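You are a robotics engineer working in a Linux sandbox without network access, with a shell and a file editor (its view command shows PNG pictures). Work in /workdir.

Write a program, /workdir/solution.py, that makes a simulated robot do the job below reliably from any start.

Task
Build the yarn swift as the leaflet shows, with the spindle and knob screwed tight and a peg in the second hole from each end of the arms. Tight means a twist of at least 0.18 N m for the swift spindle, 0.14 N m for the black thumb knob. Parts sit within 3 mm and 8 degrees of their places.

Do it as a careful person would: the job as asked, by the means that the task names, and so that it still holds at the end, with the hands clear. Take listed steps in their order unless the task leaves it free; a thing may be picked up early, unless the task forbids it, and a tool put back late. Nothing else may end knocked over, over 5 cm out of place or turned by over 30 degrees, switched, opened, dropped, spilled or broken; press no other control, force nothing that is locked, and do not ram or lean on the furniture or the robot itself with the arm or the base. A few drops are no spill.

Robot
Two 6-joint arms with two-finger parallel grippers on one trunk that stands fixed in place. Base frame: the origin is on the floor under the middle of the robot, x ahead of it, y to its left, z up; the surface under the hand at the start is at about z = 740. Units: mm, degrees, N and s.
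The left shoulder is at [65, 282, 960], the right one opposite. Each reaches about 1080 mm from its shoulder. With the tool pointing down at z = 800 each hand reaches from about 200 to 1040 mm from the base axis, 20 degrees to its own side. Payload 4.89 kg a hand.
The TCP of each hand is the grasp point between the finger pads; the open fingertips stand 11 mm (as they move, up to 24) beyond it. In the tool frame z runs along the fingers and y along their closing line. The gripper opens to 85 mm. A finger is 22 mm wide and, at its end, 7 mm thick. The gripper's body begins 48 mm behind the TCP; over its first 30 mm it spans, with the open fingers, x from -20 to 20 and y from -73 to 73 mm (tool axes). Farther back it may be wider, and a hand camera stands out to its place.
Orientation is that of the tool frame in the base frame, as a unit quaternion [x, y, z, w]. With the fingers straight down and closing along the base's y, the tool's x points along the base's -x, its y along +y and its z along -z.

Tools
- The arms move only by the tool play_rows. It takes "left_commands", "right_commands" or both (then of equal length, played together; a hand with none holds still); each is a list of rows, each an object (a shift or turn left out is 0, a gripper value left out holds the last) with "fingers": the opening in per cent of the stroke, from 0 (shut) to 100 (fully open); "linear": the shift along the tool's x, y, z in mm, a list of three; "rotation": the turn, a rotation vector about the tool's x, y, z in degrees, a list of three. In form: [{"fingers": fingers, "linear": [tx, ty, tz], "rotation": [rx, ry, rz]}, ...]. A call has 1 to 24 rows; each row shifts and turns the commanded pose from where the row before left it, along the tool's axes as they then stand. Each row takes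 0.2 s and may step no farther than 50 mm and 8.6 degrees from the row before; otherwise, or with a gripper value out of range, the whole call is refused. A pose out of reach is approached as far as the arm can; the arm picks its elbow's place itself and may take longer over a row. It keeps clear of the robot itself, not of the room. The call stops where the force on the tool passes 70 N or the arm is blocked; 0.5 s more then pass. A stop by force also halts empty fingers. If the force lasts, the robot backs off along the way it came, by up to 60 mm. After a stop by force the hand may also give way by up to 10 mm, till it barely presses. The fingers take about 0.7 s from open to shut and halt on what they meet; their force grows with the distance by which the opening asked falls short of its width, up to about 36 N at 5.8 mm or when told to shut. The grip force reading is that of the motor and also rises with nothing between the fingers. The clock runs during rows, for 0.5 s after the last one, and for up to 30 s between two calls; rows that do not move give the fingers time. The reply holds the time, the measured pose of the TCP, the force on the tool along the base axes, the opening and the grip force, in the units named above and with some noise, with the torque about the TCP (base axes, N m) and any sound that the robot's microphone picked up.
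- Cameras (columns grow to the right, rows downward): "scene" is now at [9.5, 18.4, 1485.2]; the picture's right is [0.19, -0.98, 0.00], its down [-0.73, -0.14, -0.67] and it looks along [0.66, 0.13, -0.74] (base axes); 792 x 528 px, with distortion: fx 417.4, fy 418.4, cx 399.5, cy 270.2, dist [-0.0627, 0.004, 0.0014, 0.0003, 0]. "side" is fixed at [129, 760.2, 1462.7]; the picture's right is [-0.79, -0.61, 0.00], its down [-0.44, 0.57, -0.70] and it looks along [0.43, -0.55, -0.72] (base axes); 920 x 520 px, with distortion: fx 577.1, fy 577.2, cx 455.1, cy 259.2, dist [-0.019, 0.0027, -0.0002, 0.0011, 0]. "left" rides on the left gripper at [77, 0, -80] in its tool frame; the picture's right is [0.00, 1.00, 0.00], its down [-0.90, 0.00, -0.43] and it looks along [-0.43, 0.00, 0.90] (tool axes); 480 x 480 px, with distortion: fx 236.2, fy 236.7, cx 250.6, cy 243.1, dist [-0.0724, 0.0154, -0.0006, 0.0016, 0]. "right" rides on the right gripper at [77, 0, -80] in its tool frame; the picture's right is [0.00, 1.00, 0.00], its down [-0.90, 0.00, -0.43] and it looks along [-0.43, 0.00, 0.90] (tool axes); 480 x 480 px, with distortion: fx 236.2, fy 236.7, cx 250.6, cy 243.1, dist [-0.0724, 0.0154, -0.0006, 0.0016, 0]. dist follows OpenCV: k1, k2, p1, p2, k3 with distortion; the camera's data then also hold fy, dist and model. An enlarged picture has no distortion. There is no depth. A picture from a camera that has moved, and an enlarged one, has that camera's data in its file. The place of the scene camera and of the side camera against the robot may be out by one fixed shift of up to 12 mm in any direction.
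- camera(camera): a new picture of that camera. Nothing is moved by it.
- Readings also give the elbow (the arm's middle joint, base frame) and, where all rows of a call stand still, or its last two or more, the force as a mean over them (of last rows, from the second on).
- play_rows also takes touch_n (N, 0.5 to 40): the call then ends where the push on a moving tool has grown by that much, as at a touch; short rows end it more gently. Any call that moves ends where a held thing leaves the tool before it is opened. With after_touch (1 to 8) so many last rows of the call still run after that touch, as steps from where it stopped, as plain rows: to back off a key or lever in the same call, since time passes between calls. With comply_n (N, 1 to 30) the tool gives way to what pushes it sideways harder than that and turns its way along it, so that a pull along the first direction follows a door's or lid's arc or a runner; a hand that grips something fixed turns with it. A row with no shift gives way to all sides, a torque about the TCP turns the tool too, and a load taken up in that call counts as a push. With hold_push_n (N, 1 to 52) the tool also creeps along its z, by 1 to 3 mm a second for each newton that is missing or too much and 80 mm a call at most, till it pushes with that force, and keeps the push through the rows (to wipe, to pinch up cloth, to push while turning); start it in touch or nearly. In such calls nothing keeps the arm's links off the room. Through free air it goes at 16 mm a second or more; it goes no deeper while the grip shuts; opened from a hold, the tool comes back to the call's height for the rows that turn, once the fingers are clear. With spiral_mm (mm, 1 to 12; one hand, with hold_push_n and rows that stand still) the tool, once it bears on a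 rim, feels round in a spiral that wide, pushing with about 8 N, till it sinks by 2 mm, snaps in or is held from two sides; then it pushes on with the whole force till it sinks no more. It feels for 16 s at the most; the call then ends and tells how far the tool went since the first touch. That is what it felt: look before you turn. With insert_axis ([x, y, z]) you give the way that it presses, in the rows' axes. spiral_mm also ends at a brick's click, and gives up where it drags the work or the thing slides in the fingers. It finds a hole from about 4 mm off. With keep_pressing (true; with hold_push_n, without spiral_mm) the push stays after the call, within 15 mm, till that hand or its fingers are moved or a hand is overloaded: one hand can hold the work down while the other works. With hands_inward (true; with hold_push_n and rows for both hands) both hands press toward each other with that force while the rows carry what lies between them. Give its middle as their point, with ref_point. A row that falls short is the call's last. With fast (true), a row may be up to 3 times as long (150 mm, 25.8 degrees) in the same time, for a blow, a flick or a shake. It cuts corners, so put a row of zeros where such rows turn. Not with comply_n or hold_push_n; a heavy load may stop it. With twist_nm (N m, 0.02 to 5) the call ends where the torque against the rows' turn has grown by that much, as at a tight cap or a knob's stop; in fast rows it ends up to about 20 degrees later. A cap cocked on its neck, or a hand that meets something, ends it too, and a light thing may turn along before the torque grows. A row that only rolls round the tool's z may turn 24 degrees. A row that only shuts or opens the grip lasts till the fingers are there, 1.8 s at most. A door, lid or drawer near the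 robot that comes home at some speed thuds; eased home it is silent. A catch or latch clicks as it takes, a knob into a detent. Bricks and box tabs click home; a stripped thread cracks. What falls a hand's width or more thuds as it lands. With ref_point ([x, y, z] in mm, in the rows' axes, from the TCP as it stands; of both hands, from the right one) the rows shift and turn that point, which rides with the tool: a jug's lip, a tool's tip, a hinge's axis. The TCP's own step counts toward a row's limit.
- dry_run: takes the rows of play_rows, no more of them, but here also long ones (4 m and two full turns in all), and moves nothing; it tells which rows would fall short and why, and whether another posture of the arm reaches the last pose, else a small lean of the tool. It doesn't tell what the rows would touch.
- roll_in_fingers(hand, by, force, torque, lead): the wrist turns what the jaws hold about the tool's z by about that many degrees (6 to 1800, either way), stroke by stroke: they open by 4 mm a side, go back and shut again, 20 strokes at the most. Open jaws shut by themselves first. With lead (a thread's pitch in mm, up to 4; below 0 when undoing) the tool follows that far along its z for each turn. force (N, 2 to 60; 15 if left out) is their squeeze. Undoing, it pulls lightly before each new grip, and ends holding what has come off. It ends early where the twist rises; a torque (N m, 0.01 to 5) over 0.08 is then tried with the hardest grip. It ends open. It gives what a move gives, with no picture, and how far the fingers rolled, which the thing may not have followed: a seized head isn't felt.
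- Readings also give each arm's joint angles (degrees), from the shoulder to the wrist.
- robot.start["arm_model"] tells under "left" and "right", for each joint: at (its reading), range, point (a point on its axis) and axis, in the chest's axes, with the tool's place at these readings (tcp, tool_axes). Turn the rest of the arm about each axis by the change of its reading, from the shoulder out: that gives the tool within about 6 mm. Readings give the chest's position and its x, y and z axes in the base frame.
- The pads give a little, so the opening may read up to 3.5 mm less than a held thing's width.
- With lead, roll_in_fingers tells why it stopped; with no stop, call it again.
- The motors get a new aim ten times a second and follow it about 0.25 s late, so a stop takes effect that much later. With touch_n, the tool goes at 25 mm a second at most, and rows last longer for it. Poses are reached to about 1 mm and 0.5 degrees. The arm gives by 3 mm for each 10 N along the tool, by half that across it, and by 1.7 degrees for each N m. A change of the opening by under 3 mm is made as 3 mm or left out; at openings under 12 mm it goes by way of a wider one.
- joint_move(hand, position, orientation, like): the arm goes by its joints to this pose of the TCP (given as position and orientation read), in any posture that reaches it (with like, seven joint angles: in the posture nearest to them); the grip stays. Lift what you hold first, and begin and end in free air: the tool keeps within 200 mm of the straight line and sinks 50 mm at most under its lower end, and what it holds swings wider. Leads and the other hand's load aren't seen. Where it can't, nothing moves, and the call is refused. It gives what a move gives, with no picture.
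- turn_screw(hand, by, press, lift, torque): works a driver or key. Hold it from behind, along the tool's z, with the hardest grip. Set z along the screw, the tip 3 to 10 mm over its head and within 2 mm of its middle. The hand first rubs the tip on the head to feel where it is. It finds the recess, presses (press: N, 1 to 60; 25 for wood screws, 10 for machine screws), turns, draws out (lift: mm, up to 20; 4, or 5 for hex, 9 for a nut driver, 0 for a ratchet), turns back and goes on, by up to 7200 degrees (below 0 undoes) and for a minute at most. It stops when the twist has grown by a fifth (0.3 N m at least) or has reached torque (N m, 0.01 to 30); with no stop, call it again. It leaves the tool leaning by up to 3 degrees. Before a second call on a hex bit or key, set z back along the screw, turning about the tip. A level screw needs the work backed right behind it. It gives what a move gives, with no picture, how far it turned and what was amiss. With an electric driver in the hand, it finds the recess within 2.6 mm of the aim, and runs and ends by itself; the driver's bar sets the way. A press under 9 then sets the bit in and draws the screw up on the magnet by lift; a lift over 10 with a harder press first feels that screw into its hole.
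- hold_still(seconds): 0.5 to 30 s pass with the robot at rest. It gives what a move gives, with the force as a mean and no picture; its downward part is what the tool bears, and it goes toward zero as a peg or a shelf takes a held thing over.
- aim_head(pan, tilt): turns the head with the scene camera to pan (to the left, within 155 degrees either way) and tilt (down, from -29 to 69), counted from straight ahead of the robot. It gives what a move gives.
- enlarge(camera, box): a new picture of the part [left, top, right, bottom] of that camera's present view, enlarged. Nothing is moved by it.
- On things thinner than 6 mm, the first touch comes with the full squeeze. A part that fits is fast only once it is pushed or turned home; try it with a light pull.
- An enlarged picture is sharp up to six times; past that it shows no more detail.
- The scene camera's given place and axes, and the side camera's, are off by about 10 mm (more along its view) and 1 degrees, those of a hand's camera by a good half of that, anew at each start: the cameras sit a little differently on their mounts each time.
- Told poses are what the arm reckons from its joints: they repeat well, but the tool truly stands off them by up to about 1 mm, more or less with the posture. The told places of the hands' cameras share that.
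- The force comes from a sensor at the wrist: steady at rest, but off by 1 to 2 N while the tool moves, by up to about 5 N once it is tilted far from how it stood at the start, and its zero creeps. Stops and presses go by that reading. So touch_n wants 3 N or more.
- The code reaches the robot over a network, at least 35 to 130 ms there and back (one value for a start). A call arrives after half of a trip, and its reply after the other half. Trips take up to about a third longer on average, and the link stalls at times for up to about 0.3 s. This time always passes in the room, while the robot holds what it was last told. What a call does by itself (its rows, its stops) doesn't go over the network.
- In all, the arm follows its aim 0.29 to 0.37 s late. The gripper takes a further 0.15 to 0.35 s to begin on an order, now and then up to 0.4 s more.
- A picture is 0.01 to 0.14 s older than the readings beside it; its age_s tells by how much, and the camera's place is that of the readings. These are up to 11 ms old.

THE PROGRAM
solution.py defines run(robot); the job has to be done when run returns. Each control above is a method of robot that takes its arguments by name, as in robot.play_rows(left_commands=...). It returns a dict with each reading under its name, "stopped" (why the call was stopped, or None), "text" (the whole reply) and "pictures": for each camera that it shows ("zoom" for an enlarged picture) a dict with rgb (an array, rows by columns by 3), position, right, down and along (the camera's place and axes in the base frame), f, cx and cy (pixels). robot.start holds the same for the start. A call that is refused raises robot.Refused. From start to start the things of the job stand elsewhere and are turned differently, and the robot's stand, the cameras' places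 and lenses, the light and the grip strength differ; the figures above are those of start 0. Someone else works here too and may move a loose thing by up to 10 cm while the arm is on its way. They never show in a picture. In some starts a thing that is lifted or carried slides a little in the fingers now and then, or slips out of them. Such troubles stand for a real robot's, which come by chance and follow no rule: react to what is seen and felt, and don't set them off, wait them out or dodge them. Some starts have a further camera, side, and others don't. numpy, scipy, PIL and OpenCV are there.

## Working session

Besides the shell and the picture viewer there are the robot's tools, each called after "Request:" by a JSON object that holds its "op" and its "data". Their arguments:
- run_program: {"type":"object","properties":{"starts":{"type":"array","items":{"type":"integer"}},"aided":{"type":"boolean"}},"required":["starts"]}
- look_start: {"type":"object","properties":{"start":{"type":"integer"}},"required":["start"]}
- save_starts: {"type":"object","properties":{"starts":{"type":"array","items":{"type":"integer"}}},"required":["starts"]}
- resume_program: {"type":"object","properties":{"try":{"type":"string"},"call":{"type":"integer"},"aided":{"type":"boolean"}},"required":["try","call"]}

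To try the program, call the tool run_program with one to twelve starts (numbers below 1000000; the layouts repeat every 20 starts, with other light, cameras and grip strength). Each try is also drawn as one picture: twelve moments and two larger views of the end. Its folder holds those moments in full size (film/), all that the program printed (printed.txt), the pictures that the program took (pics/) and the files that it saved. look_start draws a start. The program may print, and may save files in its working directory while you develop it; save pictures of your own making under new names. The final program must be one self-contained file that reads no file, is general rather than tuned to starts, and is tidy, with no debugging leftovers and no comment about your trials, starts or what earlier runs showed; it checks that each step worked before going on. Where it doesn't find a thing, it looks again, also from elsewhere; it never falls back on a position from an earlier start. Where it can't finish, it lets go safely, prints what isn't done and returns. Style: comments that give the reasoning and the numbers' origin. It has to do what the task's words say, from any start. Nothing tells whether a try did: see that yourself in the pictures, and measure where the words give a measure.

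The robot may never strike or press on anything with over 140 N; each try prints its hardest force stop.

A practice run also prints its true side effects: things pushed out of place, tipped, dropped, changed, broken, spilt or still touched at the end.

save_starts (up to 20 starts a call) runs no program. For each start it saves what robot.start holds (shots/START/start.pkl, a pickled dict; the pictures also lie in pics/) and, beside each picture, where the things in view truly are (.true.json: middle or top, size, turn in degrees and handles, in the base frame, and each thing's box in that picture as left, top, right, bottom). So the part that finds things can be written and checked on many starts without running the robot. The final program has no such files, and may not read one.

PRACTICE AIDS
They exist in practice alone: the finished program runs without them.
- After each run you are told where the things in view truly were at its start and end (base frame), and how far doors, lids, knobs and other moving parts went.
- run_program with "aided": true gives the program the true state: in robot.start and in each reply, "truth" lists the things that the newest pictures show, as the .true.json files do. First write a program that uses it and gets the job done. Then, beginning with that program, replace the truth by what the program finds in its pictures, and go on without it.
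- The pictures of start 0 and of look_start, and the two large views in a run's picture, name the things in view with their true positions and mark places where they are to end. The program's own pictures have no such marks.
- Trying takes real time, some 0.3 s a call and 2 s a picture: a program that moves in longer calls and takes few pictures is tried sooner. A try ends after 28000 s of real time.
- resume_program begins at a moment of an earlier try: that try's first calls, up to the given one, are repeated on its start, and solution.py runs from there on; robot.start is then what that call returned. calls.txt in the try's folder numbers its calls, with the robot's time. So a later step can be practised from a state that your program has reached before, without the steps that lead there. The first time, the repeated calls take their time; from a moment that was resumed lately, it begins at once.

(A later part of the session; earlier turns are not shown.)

Request:
{"op": "run_program", "data": {"starts": [80,82,85,88,89,92,94,95,96,97,98,99], "aided": true}}

```text
start 80: the program ran to its end; ended at 1346 s after 802 calls; force stops 0; side effects: none; picture: runs/051_start80/film.png
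truly, at the start (base frame, mm): notched swift foot middle [701.0, 131.0, 752.0], turned 49.0 degrees; swift cross foot middle [693.0, 348.0, 758.0], turned -2.0 degrees; wooden spacer middle [540.0, -159.0, 757.0], turned -29.0 degrees; nylon bearing ring middle [613.0, -129.0, 750.0], turned -13.0 degrees; brass washer middle [552.0, -313.0, 748.0], turned -84.0 degrees; pale swift arm middle [663.0, 550.0, 755.0], turned -25.0 degrees; dark swift arm middle [693.0, 401.0, 755.0], turned 179.0 degrees; yarn peg middle [803.0, -98.0, 800.0], turned -86.0 degrees; yarn peg middle [807.0, -173.0, 800.0], turned -86.0 degrees; yarn peg middle [812.0, -248.0, 800.0], turned -86.0 degrees; yarn peg middle [732.0, -253.0, 800.0], turned -86.0 degrees; swift spindle middle [723.0, -103.0, 801.0], turned -86.0 degrees; black thumb knob middle [541.0, -257.0, 756.0], turned 25.0 degrees; parts board middle [692.0, -180.0, 754.0], turned -86.0 degrees; parts board middle [695.0, 428.0, 743.0], turned -92.0 degrees; leaflet middle [1001.0, 183.0, 873.0], turned -88.0 degrees
truly, at the end (base frame, mm): notched swift foot middle [649.0, 122.0, 752.0], turned 45.0 degrees; swift cross foot middle [650.0, 121.0, 752.0], turned -45.0 degrees; wooden spacer middle [649.0, 122.0, 791.0], turned -35.0 degrees; nylon bearing ring middle [649.0, 121.0, 806.0], turned -15.0 degrees; brass washer middle [649.0, 122.0, 833.0], turned -173.0 degrees; pale swift arm middle [650.0, 122.0, 820.0], turned 44.0 degrees; dark swift arm middle [650.0, 122.0, 820.0], turned 135.0 degrees; yarn peg middle [743.0, 211.0, 866.0], turned -33.0 degrees; yarn peg middle [559.0, 212.0, 866.0], turned -85.0 degrees; yarn peg middle [741.0, 31.0, 866.0], turned -86.0 degrees; yarn peg middle [558.0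, 33.0, 866.0], turned -75.0 degrees; swift spindle middle [649.0, 122.0, 796.0], turned -104.0 degrees; black thumb knob middle [649.0, 122.0, 849.0], turned 138.0 degrees; parts board middle [695.0, 428.0, 743.0], turned -92.0 degrees
487 the spindle is tight at 0.49 N m
995 the thumb knob is tight at 0.35 N m
1334 done: set the four pegs

start 82: the program ran to its end; ended at 1261 s after 812 calls; force stops 0; side effects: none; picture: runs/051_start82/film.png
truly, at the start (base frame, mm): notched swift foot middle [676.0, 159.0, 752.0], turned -84.0 degrees; swift cross foot middle [616.0, 430.0, 758.0], turned -8.0 degrees; wooden spacer middle [613.0, -92.0, 757.0], turned -7.0 degrees; nylon bearing ring middle [498.0, -193.0, 750.0], turned -27.0 degrees; brass washer middle [499.0, -87.0, 750.0], turned -78.0 degrees; pale swift arm middle [638.0, 588.0, 755.0], turned -8.0 degrees; dark swift arm middle [627.0, 509.0, 755.0], turned -8.0 degrees; yarn peg middle [746.0, -54.0, 800.0], turned -83.0 degrees; yarn peg middle [756.0, -128.0, 800.0], turned -83.0 degrees; yarn peg middle [765.0, -202.0, 800.0], turned -83.0 degrees; yarn peg middle [685.0, -212.0, 800.0], turned -83.0 degrees; swift spindle middle [667.0, -63.0, 801.0], turned -83.0 degrees; black thumb knob middle [520.0, -285.0, 754.0], turned -168.0 degrees; parts board middle [641.0, -142.0, 754.0], turned -83.0 degrees
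truly, at the end (base frame, mm): notched swift foot middle [602.0, 173.0, 752.0], turned -56.0 degrees; swift cross foot middle [602.0, 173.0, 752.0], turned 35.0 degrees; wooden spacer middle [601.0, 173.0, 791.0], turned -7.0 degrees; nylon bearing ring middle [601.0, 173.0, 806.0], turned -32.0 degrees; brass washer middle [601.0, 173.0, 833.0], turned -79.0 degrees; pale swift arm middle [601.0, 173.0, 820.0], turned -57.0 degrees; dark swift arm middle [601.0, 173.0, 820.0], turned 33.0 degrees; yarn peg middle [708.0, 243.0, 866.0], turned -35.0 degrees; yarn peg middle [531.0, 281.0, 866.0], turned -80.0 degrees; yarn peg middle [671.0, 66.0, 866.0], turned -81.0 degrees; yarn peg middle [494.0, 103.0, 866.0], turned -81.0 degrees; swift spindle middle [602.0, 173.0, 796.0], turned -105.0 degrees; black thumb knob middle [602.0, 173.0, 849.0], turned 8.0 degrees; parts board middle [627.0, 509.0, 743.0], turned -98.0 degrees
513 the spindle is tight at 0.34 N m
976 the thumb knob is tight at 0.26 N m
1250 done: set the four pegs

start 85: the program ran to its end; ended at 1313 s after 763 calls; force stops 0; side effects: none; picture: runs/051_start85/film.png
truly, at the start (base frame, mm): notched swift foot middle [617.0, 134.0, 752.0], turned 81.0 degrees; swift cross foot middle [595.0, 360.0, 758.0], turned 0.0 degrees; wooden spacer middle [532.0, -150.0, 757.0], turned 73.0 degrees; nylon bearing ring middle [460.0, -69.0, 750.0], turned -19.0 degrees; brass washer middle [690.0, -334.0, 744.0], turned 40.0 degrees; pale swift arm middle [595.0, 520.0, 755.0], turned 0.0 degrees; dark swift arm middle [595.0, 440.0, 755.0], turned 0.0 degrees; yarn peg middle [704.0, -96.0, 800.0], turned -85.0 degrees; yarn peg middle [710.0, -171.0, 800.0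], turned -85.0 degrees; yarn peg middle [716.0, -245.0, 800.0], turned -85.0 degrees; yarn peg middle [636.0, -252.0, 800.0], turned -85.0 degrees; swift spindle middle [624.0, -102.0, 801.0], turned -85.0 degrees; black thumb knob middle [484.0, -275.0, 756.0], turned 170.0 degrees; parts board middle [595.0, -180.0, 754.0], turned -85.0 degrees; leaflet middle [911.0, 192.0, 873.0], turned -91.0 degrees; parts board middle [595.0, 440.0, 743.0], turned -90.0 degrees
truly, at the end (base frame, mm): notched swift foot middle [553.0, 131.0, 752.0], turned 43.0 degrees; swift cross foot middle [553.0, 131.0, 752.0], turned -47.0 degrees; wooden spacer middle [553.0, 131.0, 791.0], turned 69.0 degrees; nylon bearing ring middle [553.0, 130.0, 806.0], turned 47.0 degrees; brass washer middle [552.0, 130.0, 833.0], turned 49.0 degrees; pale swift arm middle [553.0, 130.0, 820.0], turned 41.0 degrees; dark swift arm middle [553.0, 130.0, 820.0], turned -48.0 degrees; yarn peg middle [649.0, 214.0, 866.0], turned -83.0 degrees; yarn peg middle [467.0, 225.0, 866.0], turned -83.0 degrees; yarn peg middle [639.0, 35.0, 866.0], turned -83.0 degrees; yarn peg middle [456.0, 46.0, 866.0], turned -84.0 degrees; swift spindle middle [553.0, 131.0, 796.0], turned -103.0 degrees; black thumb knob middle [553.0, 131.0, 849.0], turned -77.0 degrees; parts board middle [595.0, 440.0, 743.0], turned -90.0 degrees; parts board middle [595.0, -180.0, 754.0], turned -85.0 degrees
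499 the spindle is tight at 0.46 N m
1013 the thumb knob is tight at 0.39 N m
1300 done: set the four pegs

start 88: the program ran to its end; ended at 1268 s after 796 calls; force stops 0; side effects: none; picture: runs/051_start88/film.png
truly, at the start (base frame, mm): notched swift foot middle [649.0, 153.0, 752.0], turned -145.0 degrees; swift cross foot middle [645.0, 310.0, 758.0], turned 0.0 degrees; wooden spacer middle [576.0, -383.0, 754.0], turned 105.0 degrees; nylon bearing ring middle [488.0, -225.0, 750.0], turned 44.0 degrees; brass washer middle [561.0, -257.0, 750.0], turned -13.0 degrees; pale swift arm middle [621.0, 524.0, 754.0], turned -14.0 degrees; dark swift arm middle [645.0, 390.0, 755.0], turned 0.0 degrees; yarn peg middle [751.0, -168.0, 800.0], turned -89.0 degrees; yarn peg middle [753.0, -243.0, 800.0], turned -89.0 degrees; yarn peg middle [754.0, -318.0, 800.0], turned -89.0 degrees; yarn peg middle [674.0, -320.0, 800.0], turned -89.0 degrees; swift spindle middle [671.0, -170.0, 801.0], turned -89.0 degrees; black thumb knob middle [518.0, -318.0, 756.0], turned -25.0 degrees; parts board middle [638.0, -246.0, 754.0], turned -89.0 degrees; parts board middle [645.0, 390.0, 743.0], turned -90.0 degrees
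truly, at the end (base frame, mm): notched swift foot middle [599.0, 51.0, 752.0], turned -137.0 degrees; swift cross foot middle [599.0, 51.0, 752.0], turned -47.0 degrees; wooden spacer middle [599.0, 51.0, 791.0], turned 98.0 degrees; nylon bearing ring middle [599.0, 50.0, 806.0], turned 41.0 degrees; brass washer middle [599.0, 51.0, 833.0], turned -15.0 degrees; pale swift arm middle [599.0, 50.0, 820.0], turned 41.0 degrees; dark swift arm middle [599.0, 50.0, 820.0], turned -47.0 degrees; yarn peg middle [695.0, 135.0, 866.0], turned -89.0 degrees; yarn peg middle [512.0, 145.0, 866.0], turned -75.0 degrees; yarn peg middle [503.0, -34.0, 866.0], turned -89.0 degrees; yarn peg middle [686.0, -44.0, 866.0], turned -89.0 degrees; swift spindle middle [599.0, 51.0, 796.0], turned -102.0 degrees; black thumb knob middle [599.0, 51.0, 849.0], turned 89.0 degrees; parts board middle [645.0, 390.0, 743.0], turned -90.0 degrees; parts board middle [638.0, -246.0, 754.0], turned -89.0 degrees
518 the spindle is tight at 0.42 N m
998 the thumb knob is tight at 0.33 N m
1256 done: set the four pegs

start 89: the program ran to its end; ended at 1369 s after 854 calls; force stops 0; side effects: none; picture: runs/051_start89/film.png
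truly, at the start (base frame, mm): notched swift foot middle [647.0, 196.0, 752.0], turned -107.0 degrees; swift cross foot middle [642.0, 417.0, 758.0], turned -4.0 degrees; wooden spacer middle [537.0, -114.0, 757.0], turned -158.0 degrees; nylon bearing ring middle [678.0, -29.0, 748.0], turned 80.0 degrees; brass washer middle [479.0, -21.0, 744.0], turned -116.0 degrees; pale swift arm middle [655.0, 577.0, 755.0], turned -4.0 degrees; dark swift arm middle [649.0, 497.0, 755.0], turned -4.0 degrees; yarn peg middle [763.0, -86.0, 800.0], turned -91.0 degrees; yarn peg middle [762.0, -161.0, 800.0], turned -91.0 degrees; yarn peg middle [761.0, -236.0, 800.0], turned -91.0 degrees; yarn peg middle [681.0, -235.0, 800.0], turned -91.0 degrees; swift spindle middle [683.0, -85.0, 801.0], turned -91.0 degrees; black thumb knob middle [482.0, -245.0, 755.0], turned 145.0 degrees; parts board middle [647.0, -159.0, 754.0], turned -91.0 degrees; parts board middle [649.0, 497.0, 743.0], turned -94.0 degrees; leaflet middle [965.0, 318.0, 873.0], turned -93.0 degrees
truly, at the end (base frame, mm): notched swift foot middle [600.0, 172.0, 752.0], turned -136.0 degrees; swift cross foot middle [600.0, 172.0, 752.0], turned -46.0 degrees; wooden spacer middle [600.0, 172.0, 791.0], turned -164.0 degrees; nylon bearing ring middle [600.0, 171.0, 806.0], turned 28.0 degrees; brass washer middle [600.0, 171.0, 833.0], turned -67.0 degrees; pale swift arm middle [600.0, 172.0, 820.0], turned 43.0 degrees; dark swift arm middle [600.0, 171.0, 820.0], turned -45.0 degrees; yarn peg middle [693.0, 260.0, 866.0], turned -44.0 degrees; yarn peg middle [510.0, 263.0, 866.0], turned -91.0 degrees; yarn peg middle [690.0, 80.0, 866.0], turned -91.0 degrees; yarn peg middle [506.0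, 83.0, 866.0], turned -91.0 degrees; swift spindle middle [600.0, 172.0, 796.0], turned -102.0 degrees; black thumb knob middle [600.0, 172.0, 849.0], turned -98.0 degrees; parts board middle [649.0, 497.0, 743.0], turned -94.0 degrees
553 the spindle is tight at 0.46 N m
860 the thumb knob stopped 6 mm short; trying again
1054 the thumb knob is tight at 0.32 N m
1358 done: set the four pegs

start 92: the program ran to its end; ended at 1230 s after 790 calls; force stops 0; side effects: none; picture: runs/051_start92/film.png
truly, at the start (base frame, mm): notched swift foot middle [698.0, 4.0, 752.0], turned -156.0 degrees; swift cross foot middle [678.0, 193.0, 758.0], turned 165.0 degrees; wooden spacer middle [572.0, -407.0, 757.0], turned 160.0 degrees; nylon bearing ring middle [633.0, -297.0, 750.0], turned -95.0 degrees; brass washer middle [547.0, -460.0, 750.0], turned 81.0 degrees; pale swift arm middle [688.0, 368.0, 755.0], turned -5.0 degrees; dark swift arm middle [682.0, 288.0, 755.0], turned -5.0 degrees; yarn peg middle [810.0, -275.0, 800.0], turned -90.0 degrees; yarn peg middle [810.0, -350.0, 800.0], turned -90.0 degrees; yarn peg middle [810.0, -425.0, 800.0], turned -90.0 degrees; yarn peg middle [730.0, -425.0, 800.0], turned -90.0 degrees; swift spindle middle [730.0, -275.0, 801.0], turned -90.0 degrees; black thumb knob middle [719.0, -479.0, 753.0], turned 35.0 degrees; parts board middle [682.0, 288.0, 743.0], turned -95.0 degrees; parts board middle [695.0, -350.0, 754.0], turned -90.0 degrees; leaflet middle [982.0, 89.0, 873.0], turned -92.0 degrees
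truly, at the end (base frame, mm): notched swift foot middle [655.0, -40.0, 752.0], turned -138.0 degrees; swift cross foot middle [655.0, -40.0, 752.0], turned 132.0 degrees; wooden spacer middle [655.0, -40.0, 791.0], turned 154.0 degrees; nylon bearing ring middle [655.0, -40.0, 806.0], turned -100.0 degrees; brass washer middle [654.0, -40.0, 833.0], turned 73.0 degrees; pale swift arm middle [655.0, -40.0, 820.0], turned 38.0 degrees; dark swift arm middle [655.0, -40.0, 820.0], turned -52.0 degrees; yarn peg middle [756.0, 39.0, 866.0], turned -90.0 degrees; yarn peg middle [576.0, 61.0, 866.0], turned -90.0 degrees; yarn peg middle [735.0, -140.0, 866.0], turned -91.0 degrees; yarn peg middle [555.0, -119.0, 866.0], turned -90.0 degrees; swift spindle middle [655.0, -40.0, 796.0], turned -109.0 degrees; black thumb knob middle [655.0, -40.0, 849.0], turned -149.0 degrees; parts board middle [695.0, -350.0, 754.0], turned -90.0 degrees; parts board middle [682.0, 288.0, 743.0], turned -95.0 degrees
486 the spindle is tight at 0.46 N m
965 the thumb knob is tight at 0.36 N m
1219 done: set the four pegs

start 94: the program ran to its end; ended at 1350 s after 821 calls; force stops 0; side effects: none; picture: runs/051_start94/film.png
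truly, at the start (base frame, mm): notched swift foot middle [563.0, 96.0, 752.0], turned -112.0 degrees; swift cross foot middle [598.0, 312.0, 758.0], turned 0.0 degrees; wooden spacer middle [476.0, -340.0, 757.0], turned -14.0 degrees; nylon bearing ring middle [554.0, -133.0, 750.0], turned 147.0 degrees; brass washer middle [423.0, -261.0, 744.0], turned 87.0 degrees; pale swift arm middle [598.0, 472.0, 755.0], turned 0.0 degrees; dark swift arm middle [598.0, 392.0, 755.0], turned 0.0 degrees; yarn peg middle [710.0, -175.0, 800.0], turned -90.0 degrees; yarn peg middle [710.0, -250.0, 800.0], turned -90.0 degrees; yarn peg middle [710.0, -325.0, 800.0], turned -90.0 degrees; yarn peg middle [630.0, -325.0, 800.0], turned -90.0 degrees; swift spindle middle [630.0, -175.0, 801.0], turned -90.0 degrees; black thumb knob middle [531.0, -343.0, 756.0], turned -82.0 degrees; parts board middle [595.0, -250.0, 754.0], turned -90.0 degrees; parts board middle [598.0, 392.0, 743.0], turned -90.0 degrees; leaflet middle [924.0, 175.0, 873.0], turned -82.0 degrees
truly, at the end (base frame, mm): notched swift foot middle [551.0, 50.0, 752.0], turned -136.0 degrees; swift cross foot middle [551.0, 50.0, 752.0], turned -46.0 degrees; wooden spacer middle [552.0, 49.0, 791.0], turned -14.0 degrees; nylon bearing ring middle [551.0, 50.0, 806.0], turned 147.0 degrees; brass washer middle [551.0, 50.0, 833.0], turned 86.0 degrees; pale swift arm middle [551.0, 49.0, 820.0], turned 44.0 degrees; dark swift arm middle [551.0, 49.0, 820.0], turned -46.0 degrees; yarn peg middle [710.0, -175.0, 800.0], turned -90.0 degrees; yarn peg middle [710.0, -250.0, 800.0], turned -90.0 degrees; yarn peg middle [710.0, -325.0, 800.0], turned -90.0 degrees; yarn peg middle [630.0, -325.0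, 800.0], turned -90.0 degrees; swift spindle middle [551.0, 50.0, 796.0], turned -105.0 degrees; black thumb knob middle [551.0, 50.0, 854.0], turned 129.0 degrees; parts board middle [598.0, 392.0, 743.0], turned -90.0 degrees; parts board middle [595.0, -250.0, 754.0], turned -90.0 degrees
92 the notched foot slipped out of the fingers; starting this step again
489 the spindle is tight at 0.49 N m
672 the dark arm slipped out of the fingers; starting this step again
685 the dark arm is not in its place
906 the thumb knob is no longer where it was seen; starting this step again
959 the thumb knob stopped 6 mm short; trying again
972 the thumb knob stopped 5 mm short; trying again
991 the thumb knob stopped 6 mm short; trying again
1003 the thumb knob stopped 6 mm short; trying again
1028 the thumb knob stopped 6 mm short; trying again
1042 the thumb knob stopped 6 mm short; trying again
1063 the thumb knob stopped 6 mm short; trying again
1082 the thumb knob stopped 5 mm short; trying again
1095 the thumb knob stopped 6 mm short; trying again
1108 the thumb knob stopped 6 mm short; trying again
1129 the thumb knob stopped 7 mm short; trying again
1142 the thumb knob stopped 6 mm short; trying again
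1155 the thumb knob stopped 6 mm short; trying again
1174 the thumb knob stopped 6 mm short; trying again
1193 the thumb knob stopped 5 mm short; trying again
1195 the thumb knob does not go in; starting this step again
1225 the thumb knob is not in its place
1290 the thumb knob is not in its place
1325 stopped, because the brass washer is no longer in its place
1325 not done: screw on the knob; set the four pegs

start 95: the program ran to its end; ended at 1632 s after 1065 calls; force stops 0; side effects: none; picture: runs/051_start95/film.png
truly, at the start (base frame, mm): notched swift foot middle [661.0, 119.0, 752.0], turned -70.0 degrees; swift cross foot middle [616.0, 350.0, 758.0], turned -10.0 degrees; wooden spacer middle [481.0, -191.0, 756.0], turned 11.0 degrees; nylon bearing ring middle [611.0, -70.0, 748.0], turned 157.0 degrees; brass washer middle [514.0, -125.0, 750.0], turned 102.0 degrees; pale swift arm middle [644.0, 507.0, 755.0], turned -10.0 degrees; dark swift arm middle [630.0, 429.0, 755.0], turned -10.0 degrees; yarn peg middle [760.0, -125.0, 800.0], turned -90.0 degrees; yarn peg middle [760.0, -200.0, 800.0], turned -90.0 degrees; yarn peg middle [760.0, -275.0, 800.0], turned -90.0 degrees; yarn peg middle [680.0, -275.0, 800.0], turned -90.0 degrees; swift spindle middle [680.0, -125.0, 801.0], turned -90.0 degrees; black thumb knob middle [589.0, -267.0, 756.0], turned -169.0 degrees; parts board middle [630.0, 429.0, 743.0], turned -100.0 degrees; leaflet middle [951.0, 210.0, 873.0], turned -89.0 degrees; parts board middle [645.0, -200.0, 754.0], turned -90.0 degrees
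truly, at the end (base frame, mm): notched swift foot middle [600.0, 100.0, 752.0], turned -48.0 degrees; swift cross foot middle [600.0, 99.0, 752.0], turned 43.0 degrees; wooden spacer middle [599.0, 99.0, 791.0], turned 9.0 degrees; nylon bearing ring middle [600.0, 100.0, 806.0], turned -145.0 degrees; brass washer middle [600.0, 99.0, 833.0], turned 101.0 degrees; pale swift arm middle [600.0, 100.0, 820.0], turned -48.0 degrees; dark swift arm middle [600.0, 100.0, 820.0], turned 42.0 degrees; yarn peg middle [695.0, 186.0, 866.0], turned -46.0 degrees; yarn peg middle [514.0, 195.0, 866.0], turned -89.0 degrees; yarn peg middle [686.0, 5.0, 866.0], turned -90.0 degrees; yarn peg middle [505.0, 14.0, 866.0], turned -89.0 degrees; swift spindle middle [600.0, 100.0, 796.0], turned -112.0 degrees; black thumb knob middle [600.0, 100.0, 849.0], turned -47.0 degrees; parts board middle [630.0, 429.0, 743.0], turned -100.0 degrees; parts board middle [645.0, -200.0, 754.0], turned -90.0 degrees
437 the spindle is tight at 0.52 N m
732 the thumb knob stopped 5 mm short; trying again
762 the thumb knob stopped 6 mm short; trying again
776 the thumb knob stopped 8 mm short; trying again
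794 the thumb knob stopped 7 mm short; trying again
832 the thumb knob stopped 8 mm short; trying again
846 the thumb knob stopped 7 mm short; trying again
864 the thumb knob stopped 7 mm short; trying again
879 the thumb knob stopped 7 mm short; trying again
892 the thumb knob stopped 8 mm short; trying again
910 the thumb knob stopped 7 mm short; trying again
926 the thumb knob stopped 10 mm short; trying again
942 the thumb knob stopped 10 mm short; trying again
956 the thumb knob stopped 8 mm short; trying again
969 the thumb knob stopped 7 mm short; trying again
984 the thumb knob stopped 11 mm short; trying again
986 the thumb knob does not go in; starting this step again
1018 the thumb knob is not in its place
1375 the thumb knob is tight at 0.36 N m
1621 done: set the four pegs

start 96: the program ran to its end; ended at 1279 s after 789 calls; force stops 0; side effects: none; picture: runs/051_start96/film.png
truly, at the start (base frame, mm): notched swift foot middle [596.0, 218.0, 752.0], turned 178.0 degrees; swift cross foot middle [605.0, 308.0, 758.0], turned 3.0 degrees; wooden spacer middle [446.0, -277.0, 757.0], turned 33.0 degrees; nylon bearing ring middle [630.0, -118.0, 748.0], turned -159.0 degrees; brass washer middle [694.0, -383.0, 744.0], turned 109.0 degrees; pale swift arm middle [597.0, 468.0, 755.0], turned 3.0 degrees; dark swift arm middle [601.0, 388.0, 755.0], turned 3.0 degrees; yarn peg middle [710.0, -175.0, 800.0], turned -90.0 degrees; yarn peg middle [710.0, -250.0, 800.0], turned -90.0 degrees; yarn peg middle [710.0, -325.0, 800.0], turned -90.0 degrees; yarn peg middle [630.0, -325.0, 800.0], turned -90.0 degrees; swift spindle middle [630.0, -175.0, 801.0], turned -90.0 degrees; black thumb knob middle [467.0, -375.0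, 754.0], turned 79.0 degrees; parts board middle [595.0, -250.0, 754.0], turned -90.0 degrees; parts board middle [601.0, 388.0, 743.0], turned -87.0 degrees; leaflet middle [918.0, 201.0, 873.0], turned -90.0 degrees
truly, at the end (base frame, mm): notched swift foot middle [568.0, 53.0, 752.0], turned 134.0 degrees; swift cross foot middle [568.0, 53.0, 752.0], turned 44.0 degrees; wooden spacer middle [568.0, 53.0, 791.0], turned 26.0 degrees; nylon bearing ring middle [568.0, 53.0, 806.0], turned -90.0 degrees; brass washer middle [568.0, 53.0, 833.0], turned -162.0 degrees; pale swift arm middle [569.0, 53.0, 820.0], turned -47.0 degrees; dark swift arm middle [569.0, 53.0, 820.0], turned 44.0 degrees; yarn peg middle [662.0, 141.0, 866.0], turned -90.0 degrees; yarn peg middle [480.0, 146.0, 866.0], turned -90.0 degrees; yarn peg middle [657.0, -40.0, 866.0], turned -90.0 degrees; yarn peg middle [476.0, -35.0, 866.0], turned -90.0 degrees; swift spindle middle [568.0, 53.0, 796.0], turned -112.0 degrees; black thumb knob middle [568.0, 53.0, 849.0], turned -140.0 degrees; parts board middle [601.0, 388.0, 743.0], turned -87.0 degrees; parts board middle [595.0, -250.0, 754.0], turned -90.0 degrees
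95 the notched foot slipped out of the fingers; starting this step again
112 the notched foot is not in its place
116 the notched foot is no longer where it was seen; starting this step again
134 the notched foot is not in its place
527 the spindle is tight at 0.52 N m
1010 the thumb knob is tight at 0.34 N m
1267 done: set the four pegs

start 97: the program ran to its end; ended at 1217 s after 756 calls; force stops 0; side effects: none; picture: runs/051_start97/film.png
truly, at the start (base frame, mm): notched swift foot middle [668.0, 5.0, 752.0], turned -11.0 degrees; swift cross foot middle [688.0, 284.0, 758.0], turned 2.0 degrees; wooden spacer middle [580.0, -236.0, 757.0], turned 90.0 degrees; nylon bearing ring middle [531.0, -143.0, 749.0], turned -13.0 degrees; brass washer middle [547.0, -300.0, 750.0], turned -59.0 degrees; pale swift arm middle [681.0, 444.0, 755.0], turned 2.0 degrees; dark swift arm middle [684.0, 364.0, 755.0], turned 2.0 degrees; yarn peg middle [810.0, -175.0, 800.0], turned -90.0 degrees; yarn peg middle [810.0, -250.0, 800.0], turned -90.0 degrees; yarn peg middle [810.0, -325.0, 800.0], turned -90.0 degrees; yarn peg middle [730.0, -325.0, 800.0], turned -90.0 degrees; swift spindle middle [730.0, -175.0, 801.0], turned -90.0 degrees; black thumb knob middle [668.0, -383.0, 753.0], turned 121.0 degrees; parts board middle [695.0, -250.0, 754.0], turned -90.0 degrees; parts board middle [684.0, 364.0, 743.0], turned -88.0 degrees; leaflet middle [991.0, 120.0, 873.0], turned -87.0 degrees
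truly, at the end (base frame, mm): notched swift foot middle [654.0, 59.0, 752.0], turned -49.0 degrees; swift cross foot middle [654.0, 59.0, 752.0], turned 42.0 degrees; wooden spacer middle [654.0, 59.0, 791.0], turned 85.0 degrees; nylon bearing ring middle [654.0, 60.0, 806.0], turned -42.0 degrees; brass washer middle [654.0, 59.0, 833.0], turned -63.0 degrees; pale swift arm middle [654.0, 59.0, 820.0], turned -51.0 degrees; dark swift arm middle [654.0, 59.0, 820.0], turned 38.0 degrees; yarn peg middle [755.0, 139.0, 866.0], turned -52.0 degrees; yarn peg middle [574.0, 159.0, 866.0], turned -90.0 degrees; yarn peg middle [734.0, -41.0, 866.0], turned -89.0 degrees; yarn peg middle [554.0, -20.0, 866.0], turned -90.0 degrees; swift spindle middle [654.0, 59.0, 796.0], turned -106.0 degrees; black thumb knob middle [654.0, 59.0, 849.0], turned 165.0 degrees; parts board middle [684.0, 364.0, 743.0], turned -88.0 degrees; parts board middle [695.0, -250.0, 754.0], turned -90.0 degrees
463 the spindle is tight at 0.47 N m
529 the nylon ring is no longer where it was seen; starting this step again
952 the thumb knob is tight at 0.33 N m
1206 done: set the four pegs

start 98: the program ran to its end; ended at 1373 s after 851 calls; force stops 0; side effects: none; picture: runs/051_start98/film.png
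truly, at the start (base frame, mm): notched swift foot middle [653.0, 13.0, 752.0], turned -163.0 degrees; swift cross foot middle [674.0, 309.0, 756.0], turned 4.0 degrees; wooden spacer middle [601.0, -159.0, 757.0], turned 170.0 degrees; nylon bearing ring middle [483.0, -230.0, 750.0], turned 34.0 degrees; brass washer middle [565.0, -251.0, 750.0], turned 173.0 degrees; pale swift arm middle [618.0, 512.0, 755.0], turned 9.0 degrees; dark swift arm middle [631.0, 433.0, 755.0], turned 9.0 degrees; yarn peg middle [760.0, -125.0, 800.0], turned -90.0 degrees; yarn peg middle [760.0, -200.0, 800.0], turned -90.0 degrees; yarn peg middle [760.0, -275.0, 800.0], turned -90.0 degrees; yarn peg middle [680.0, -275.0, 800.0], turned -90.0 degrees; swift spindle middle [680.0, -125.0, 801.0], turned -90.0 degrees; black thumb knob middle [605.0, -332.0, 753.0], turned -104.0 degrees; parts board middle [645.0, -200.0, 754.0], turned -90.0 degrees; parts board middle [631.0, 433.0, 743.0], turned -81.0 degrees
truly, at the end (base frame, mm): notched swift foot middle [604.0, 101.0, 752.0], turned -140.0 degrees; swift cross foot middle [604.0, 101.0, 752.0], turned -49.0 degrees; wooden spacer middle [603.0, 101.0, 791.0], turned 165.0 degrees; nylon bearing ring middle [603.0, 101.0, 806.0], turned 31.0 degrees; brass washer middle [604.0, 102.0, 833.0], turned 172.0 degrees; pale swift arm middle [604.0, 101.0, 820.0], turned 39.0 degrees; dark swift arm middle [604.0, 101.0, 820.0], turned -49.0 degrees; yarn peg middle [703.0, 183.0, 866.0], turned -47.0 degrees; yarn peg middle [521.0, 199.0, 866.0], turned -89.0 degrees; yarn peg middle [688.0, 4.0, 866.0], turned -90.0 degrees; yarn peg middle [505.0, 20.0, 866.0], turned -90.0 degrees; swift spindle middle [604.0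, 101.0, 796.0], turned -113.0 degrees; black thumb knob middle [604.0, 101.0, 849.0], turned 12.0 degrees; parts board middle [631.0, 433.0, 743.0], turned -81.0 degrees; parts board middle [645.0, -200.0, 754.0], turned -90.0 degrees
546 the spindle is tight at 0.42 N m
1025 the thumb knob is tight at 0.32 N m
1361 done: set the four pegs

start 99: the program ran to its end; ended at 1523 s after 927 calls; force stops 0; side effects: none; picture: runs/051_start99/film.png
truly, at the start (base frame, mm): notched swift foot middle [624.0, -12.0, 752.0], turned -178.0 degrees; swift cross foot middle [627.0, 363.0, 758.0], turned 0.0 degrees; wooden spacer middle [585.0, -242.0, 757.0], turned 38.0 degrees; nylon bearing ring middle [552.0, -169.0, 750.0], turned -79.0 degrees; brass washer middle [737.0, -332.0, 744.0], turned 6.0 degrees; pale swift arm middle [655.0, 561.0, 755.0], turned -4.0 degrees; dark swift arm middle [626.0, 443.0, 755.0], turned 0.0 degrees; yarn peg middle [760.0, -125.0, 800.0], turned -90.0 degrees; yarn peg middle [760.0, -200.0, 800.0], turned -90.0 degrees; yarn peg middle [760.0, -275.0, 800.0], turned -90.0 degrees; yarn peg middle [680.0, -275.0, 800.0], turned -90.0 degrees; swift spindle middle [680.0, -125.0, 801.0], turned -90.0 degrees; black thumb knob middle [479.0, -267.0, 754.0], turned 46.0 degrees; parts board middle [645.0, -200.0, 754.0], turned -90.0 degrees; parts board middle [626.0, 443.0, 743.0], turned -90.0 degrees
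truly, at the end (base frame, mm): notched swift foot middle [599.0, 101.0, 752.0], turned -138.0 degrees; swift cross foot middle [599.0, 101.0, 752.0], turned -48.0 degrees; wooden spacer middle [599.0, 101.0, 791.0], turned 33.0 degrees; nylon bearing ring middle [599.0, 101.0, 806.0], turned -80.0 degrees; brass washer middle [599.0, 101.0, 833.0], turned 96.0 degrees; pale swift arm middle [599.0, 101.0, 820.0], turned 41.0 degrees; dark swift arm middle [599.0, 101.0, 820.0], turned -48.0 degrees; yarn peg middle [697.0, 185.0, 866.0], turned -46.0 degrees; yarn peg middle [514.0, 196.0, 866.0], turned -91.0 degrees; yarn peg middle [685.0, 5.0, 866.0], turned -90.0 degrees; yarn peg middle [502.0, 17.0, 866.0], turned -90.0 degrees; swift spindle middle [599.0, 101.0, 796.0], turned -107.0 degrees; black thumb knob middle [599.0, 101.0, 849.0], turned 159.0 degrees; parts board middle [626.0, 443.0, 743.0], turned -90.0 degrees; parts board middle [645.0, -200.0, 754.0], turned -90.0 degrees
208 the cross foot stopped 11 mm short; trying again
227 the cross foot stopped 11 mm short; trying again
245 the cross foot stopped 11 mm short; trying again
259 the cross foot stopped 11 mm short; trying again
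273 the cross foot stopped 21 mm short; trying again
287 the cross foot stopped 11 mm short; trying again
300 the cross foot stopped 20 mm short; trying again
320 the cross foot stopped 11 mm short; trying again
345 the cross foot stopped 11 mm short; trying again
358 the cross foot stopped 21 mm short; trying again
373 the cross foot stopped 23 mm short; trying again
393 the cross foot stopped 21 mm short; trying again
404 the cross foot stopped 23 mm short; trying again
423 the cross foot stopped 20 mm short; trying again
438 the cross foot stopped 11 mm short; trying again
441 the cross foot does not go in; starting this step again
467 the cross foot is not in its place
752 the spindle is tight at 0.48 N m
1246 the thumb knob is tight at 0.36 N m
1512 done: set the four pegs
```

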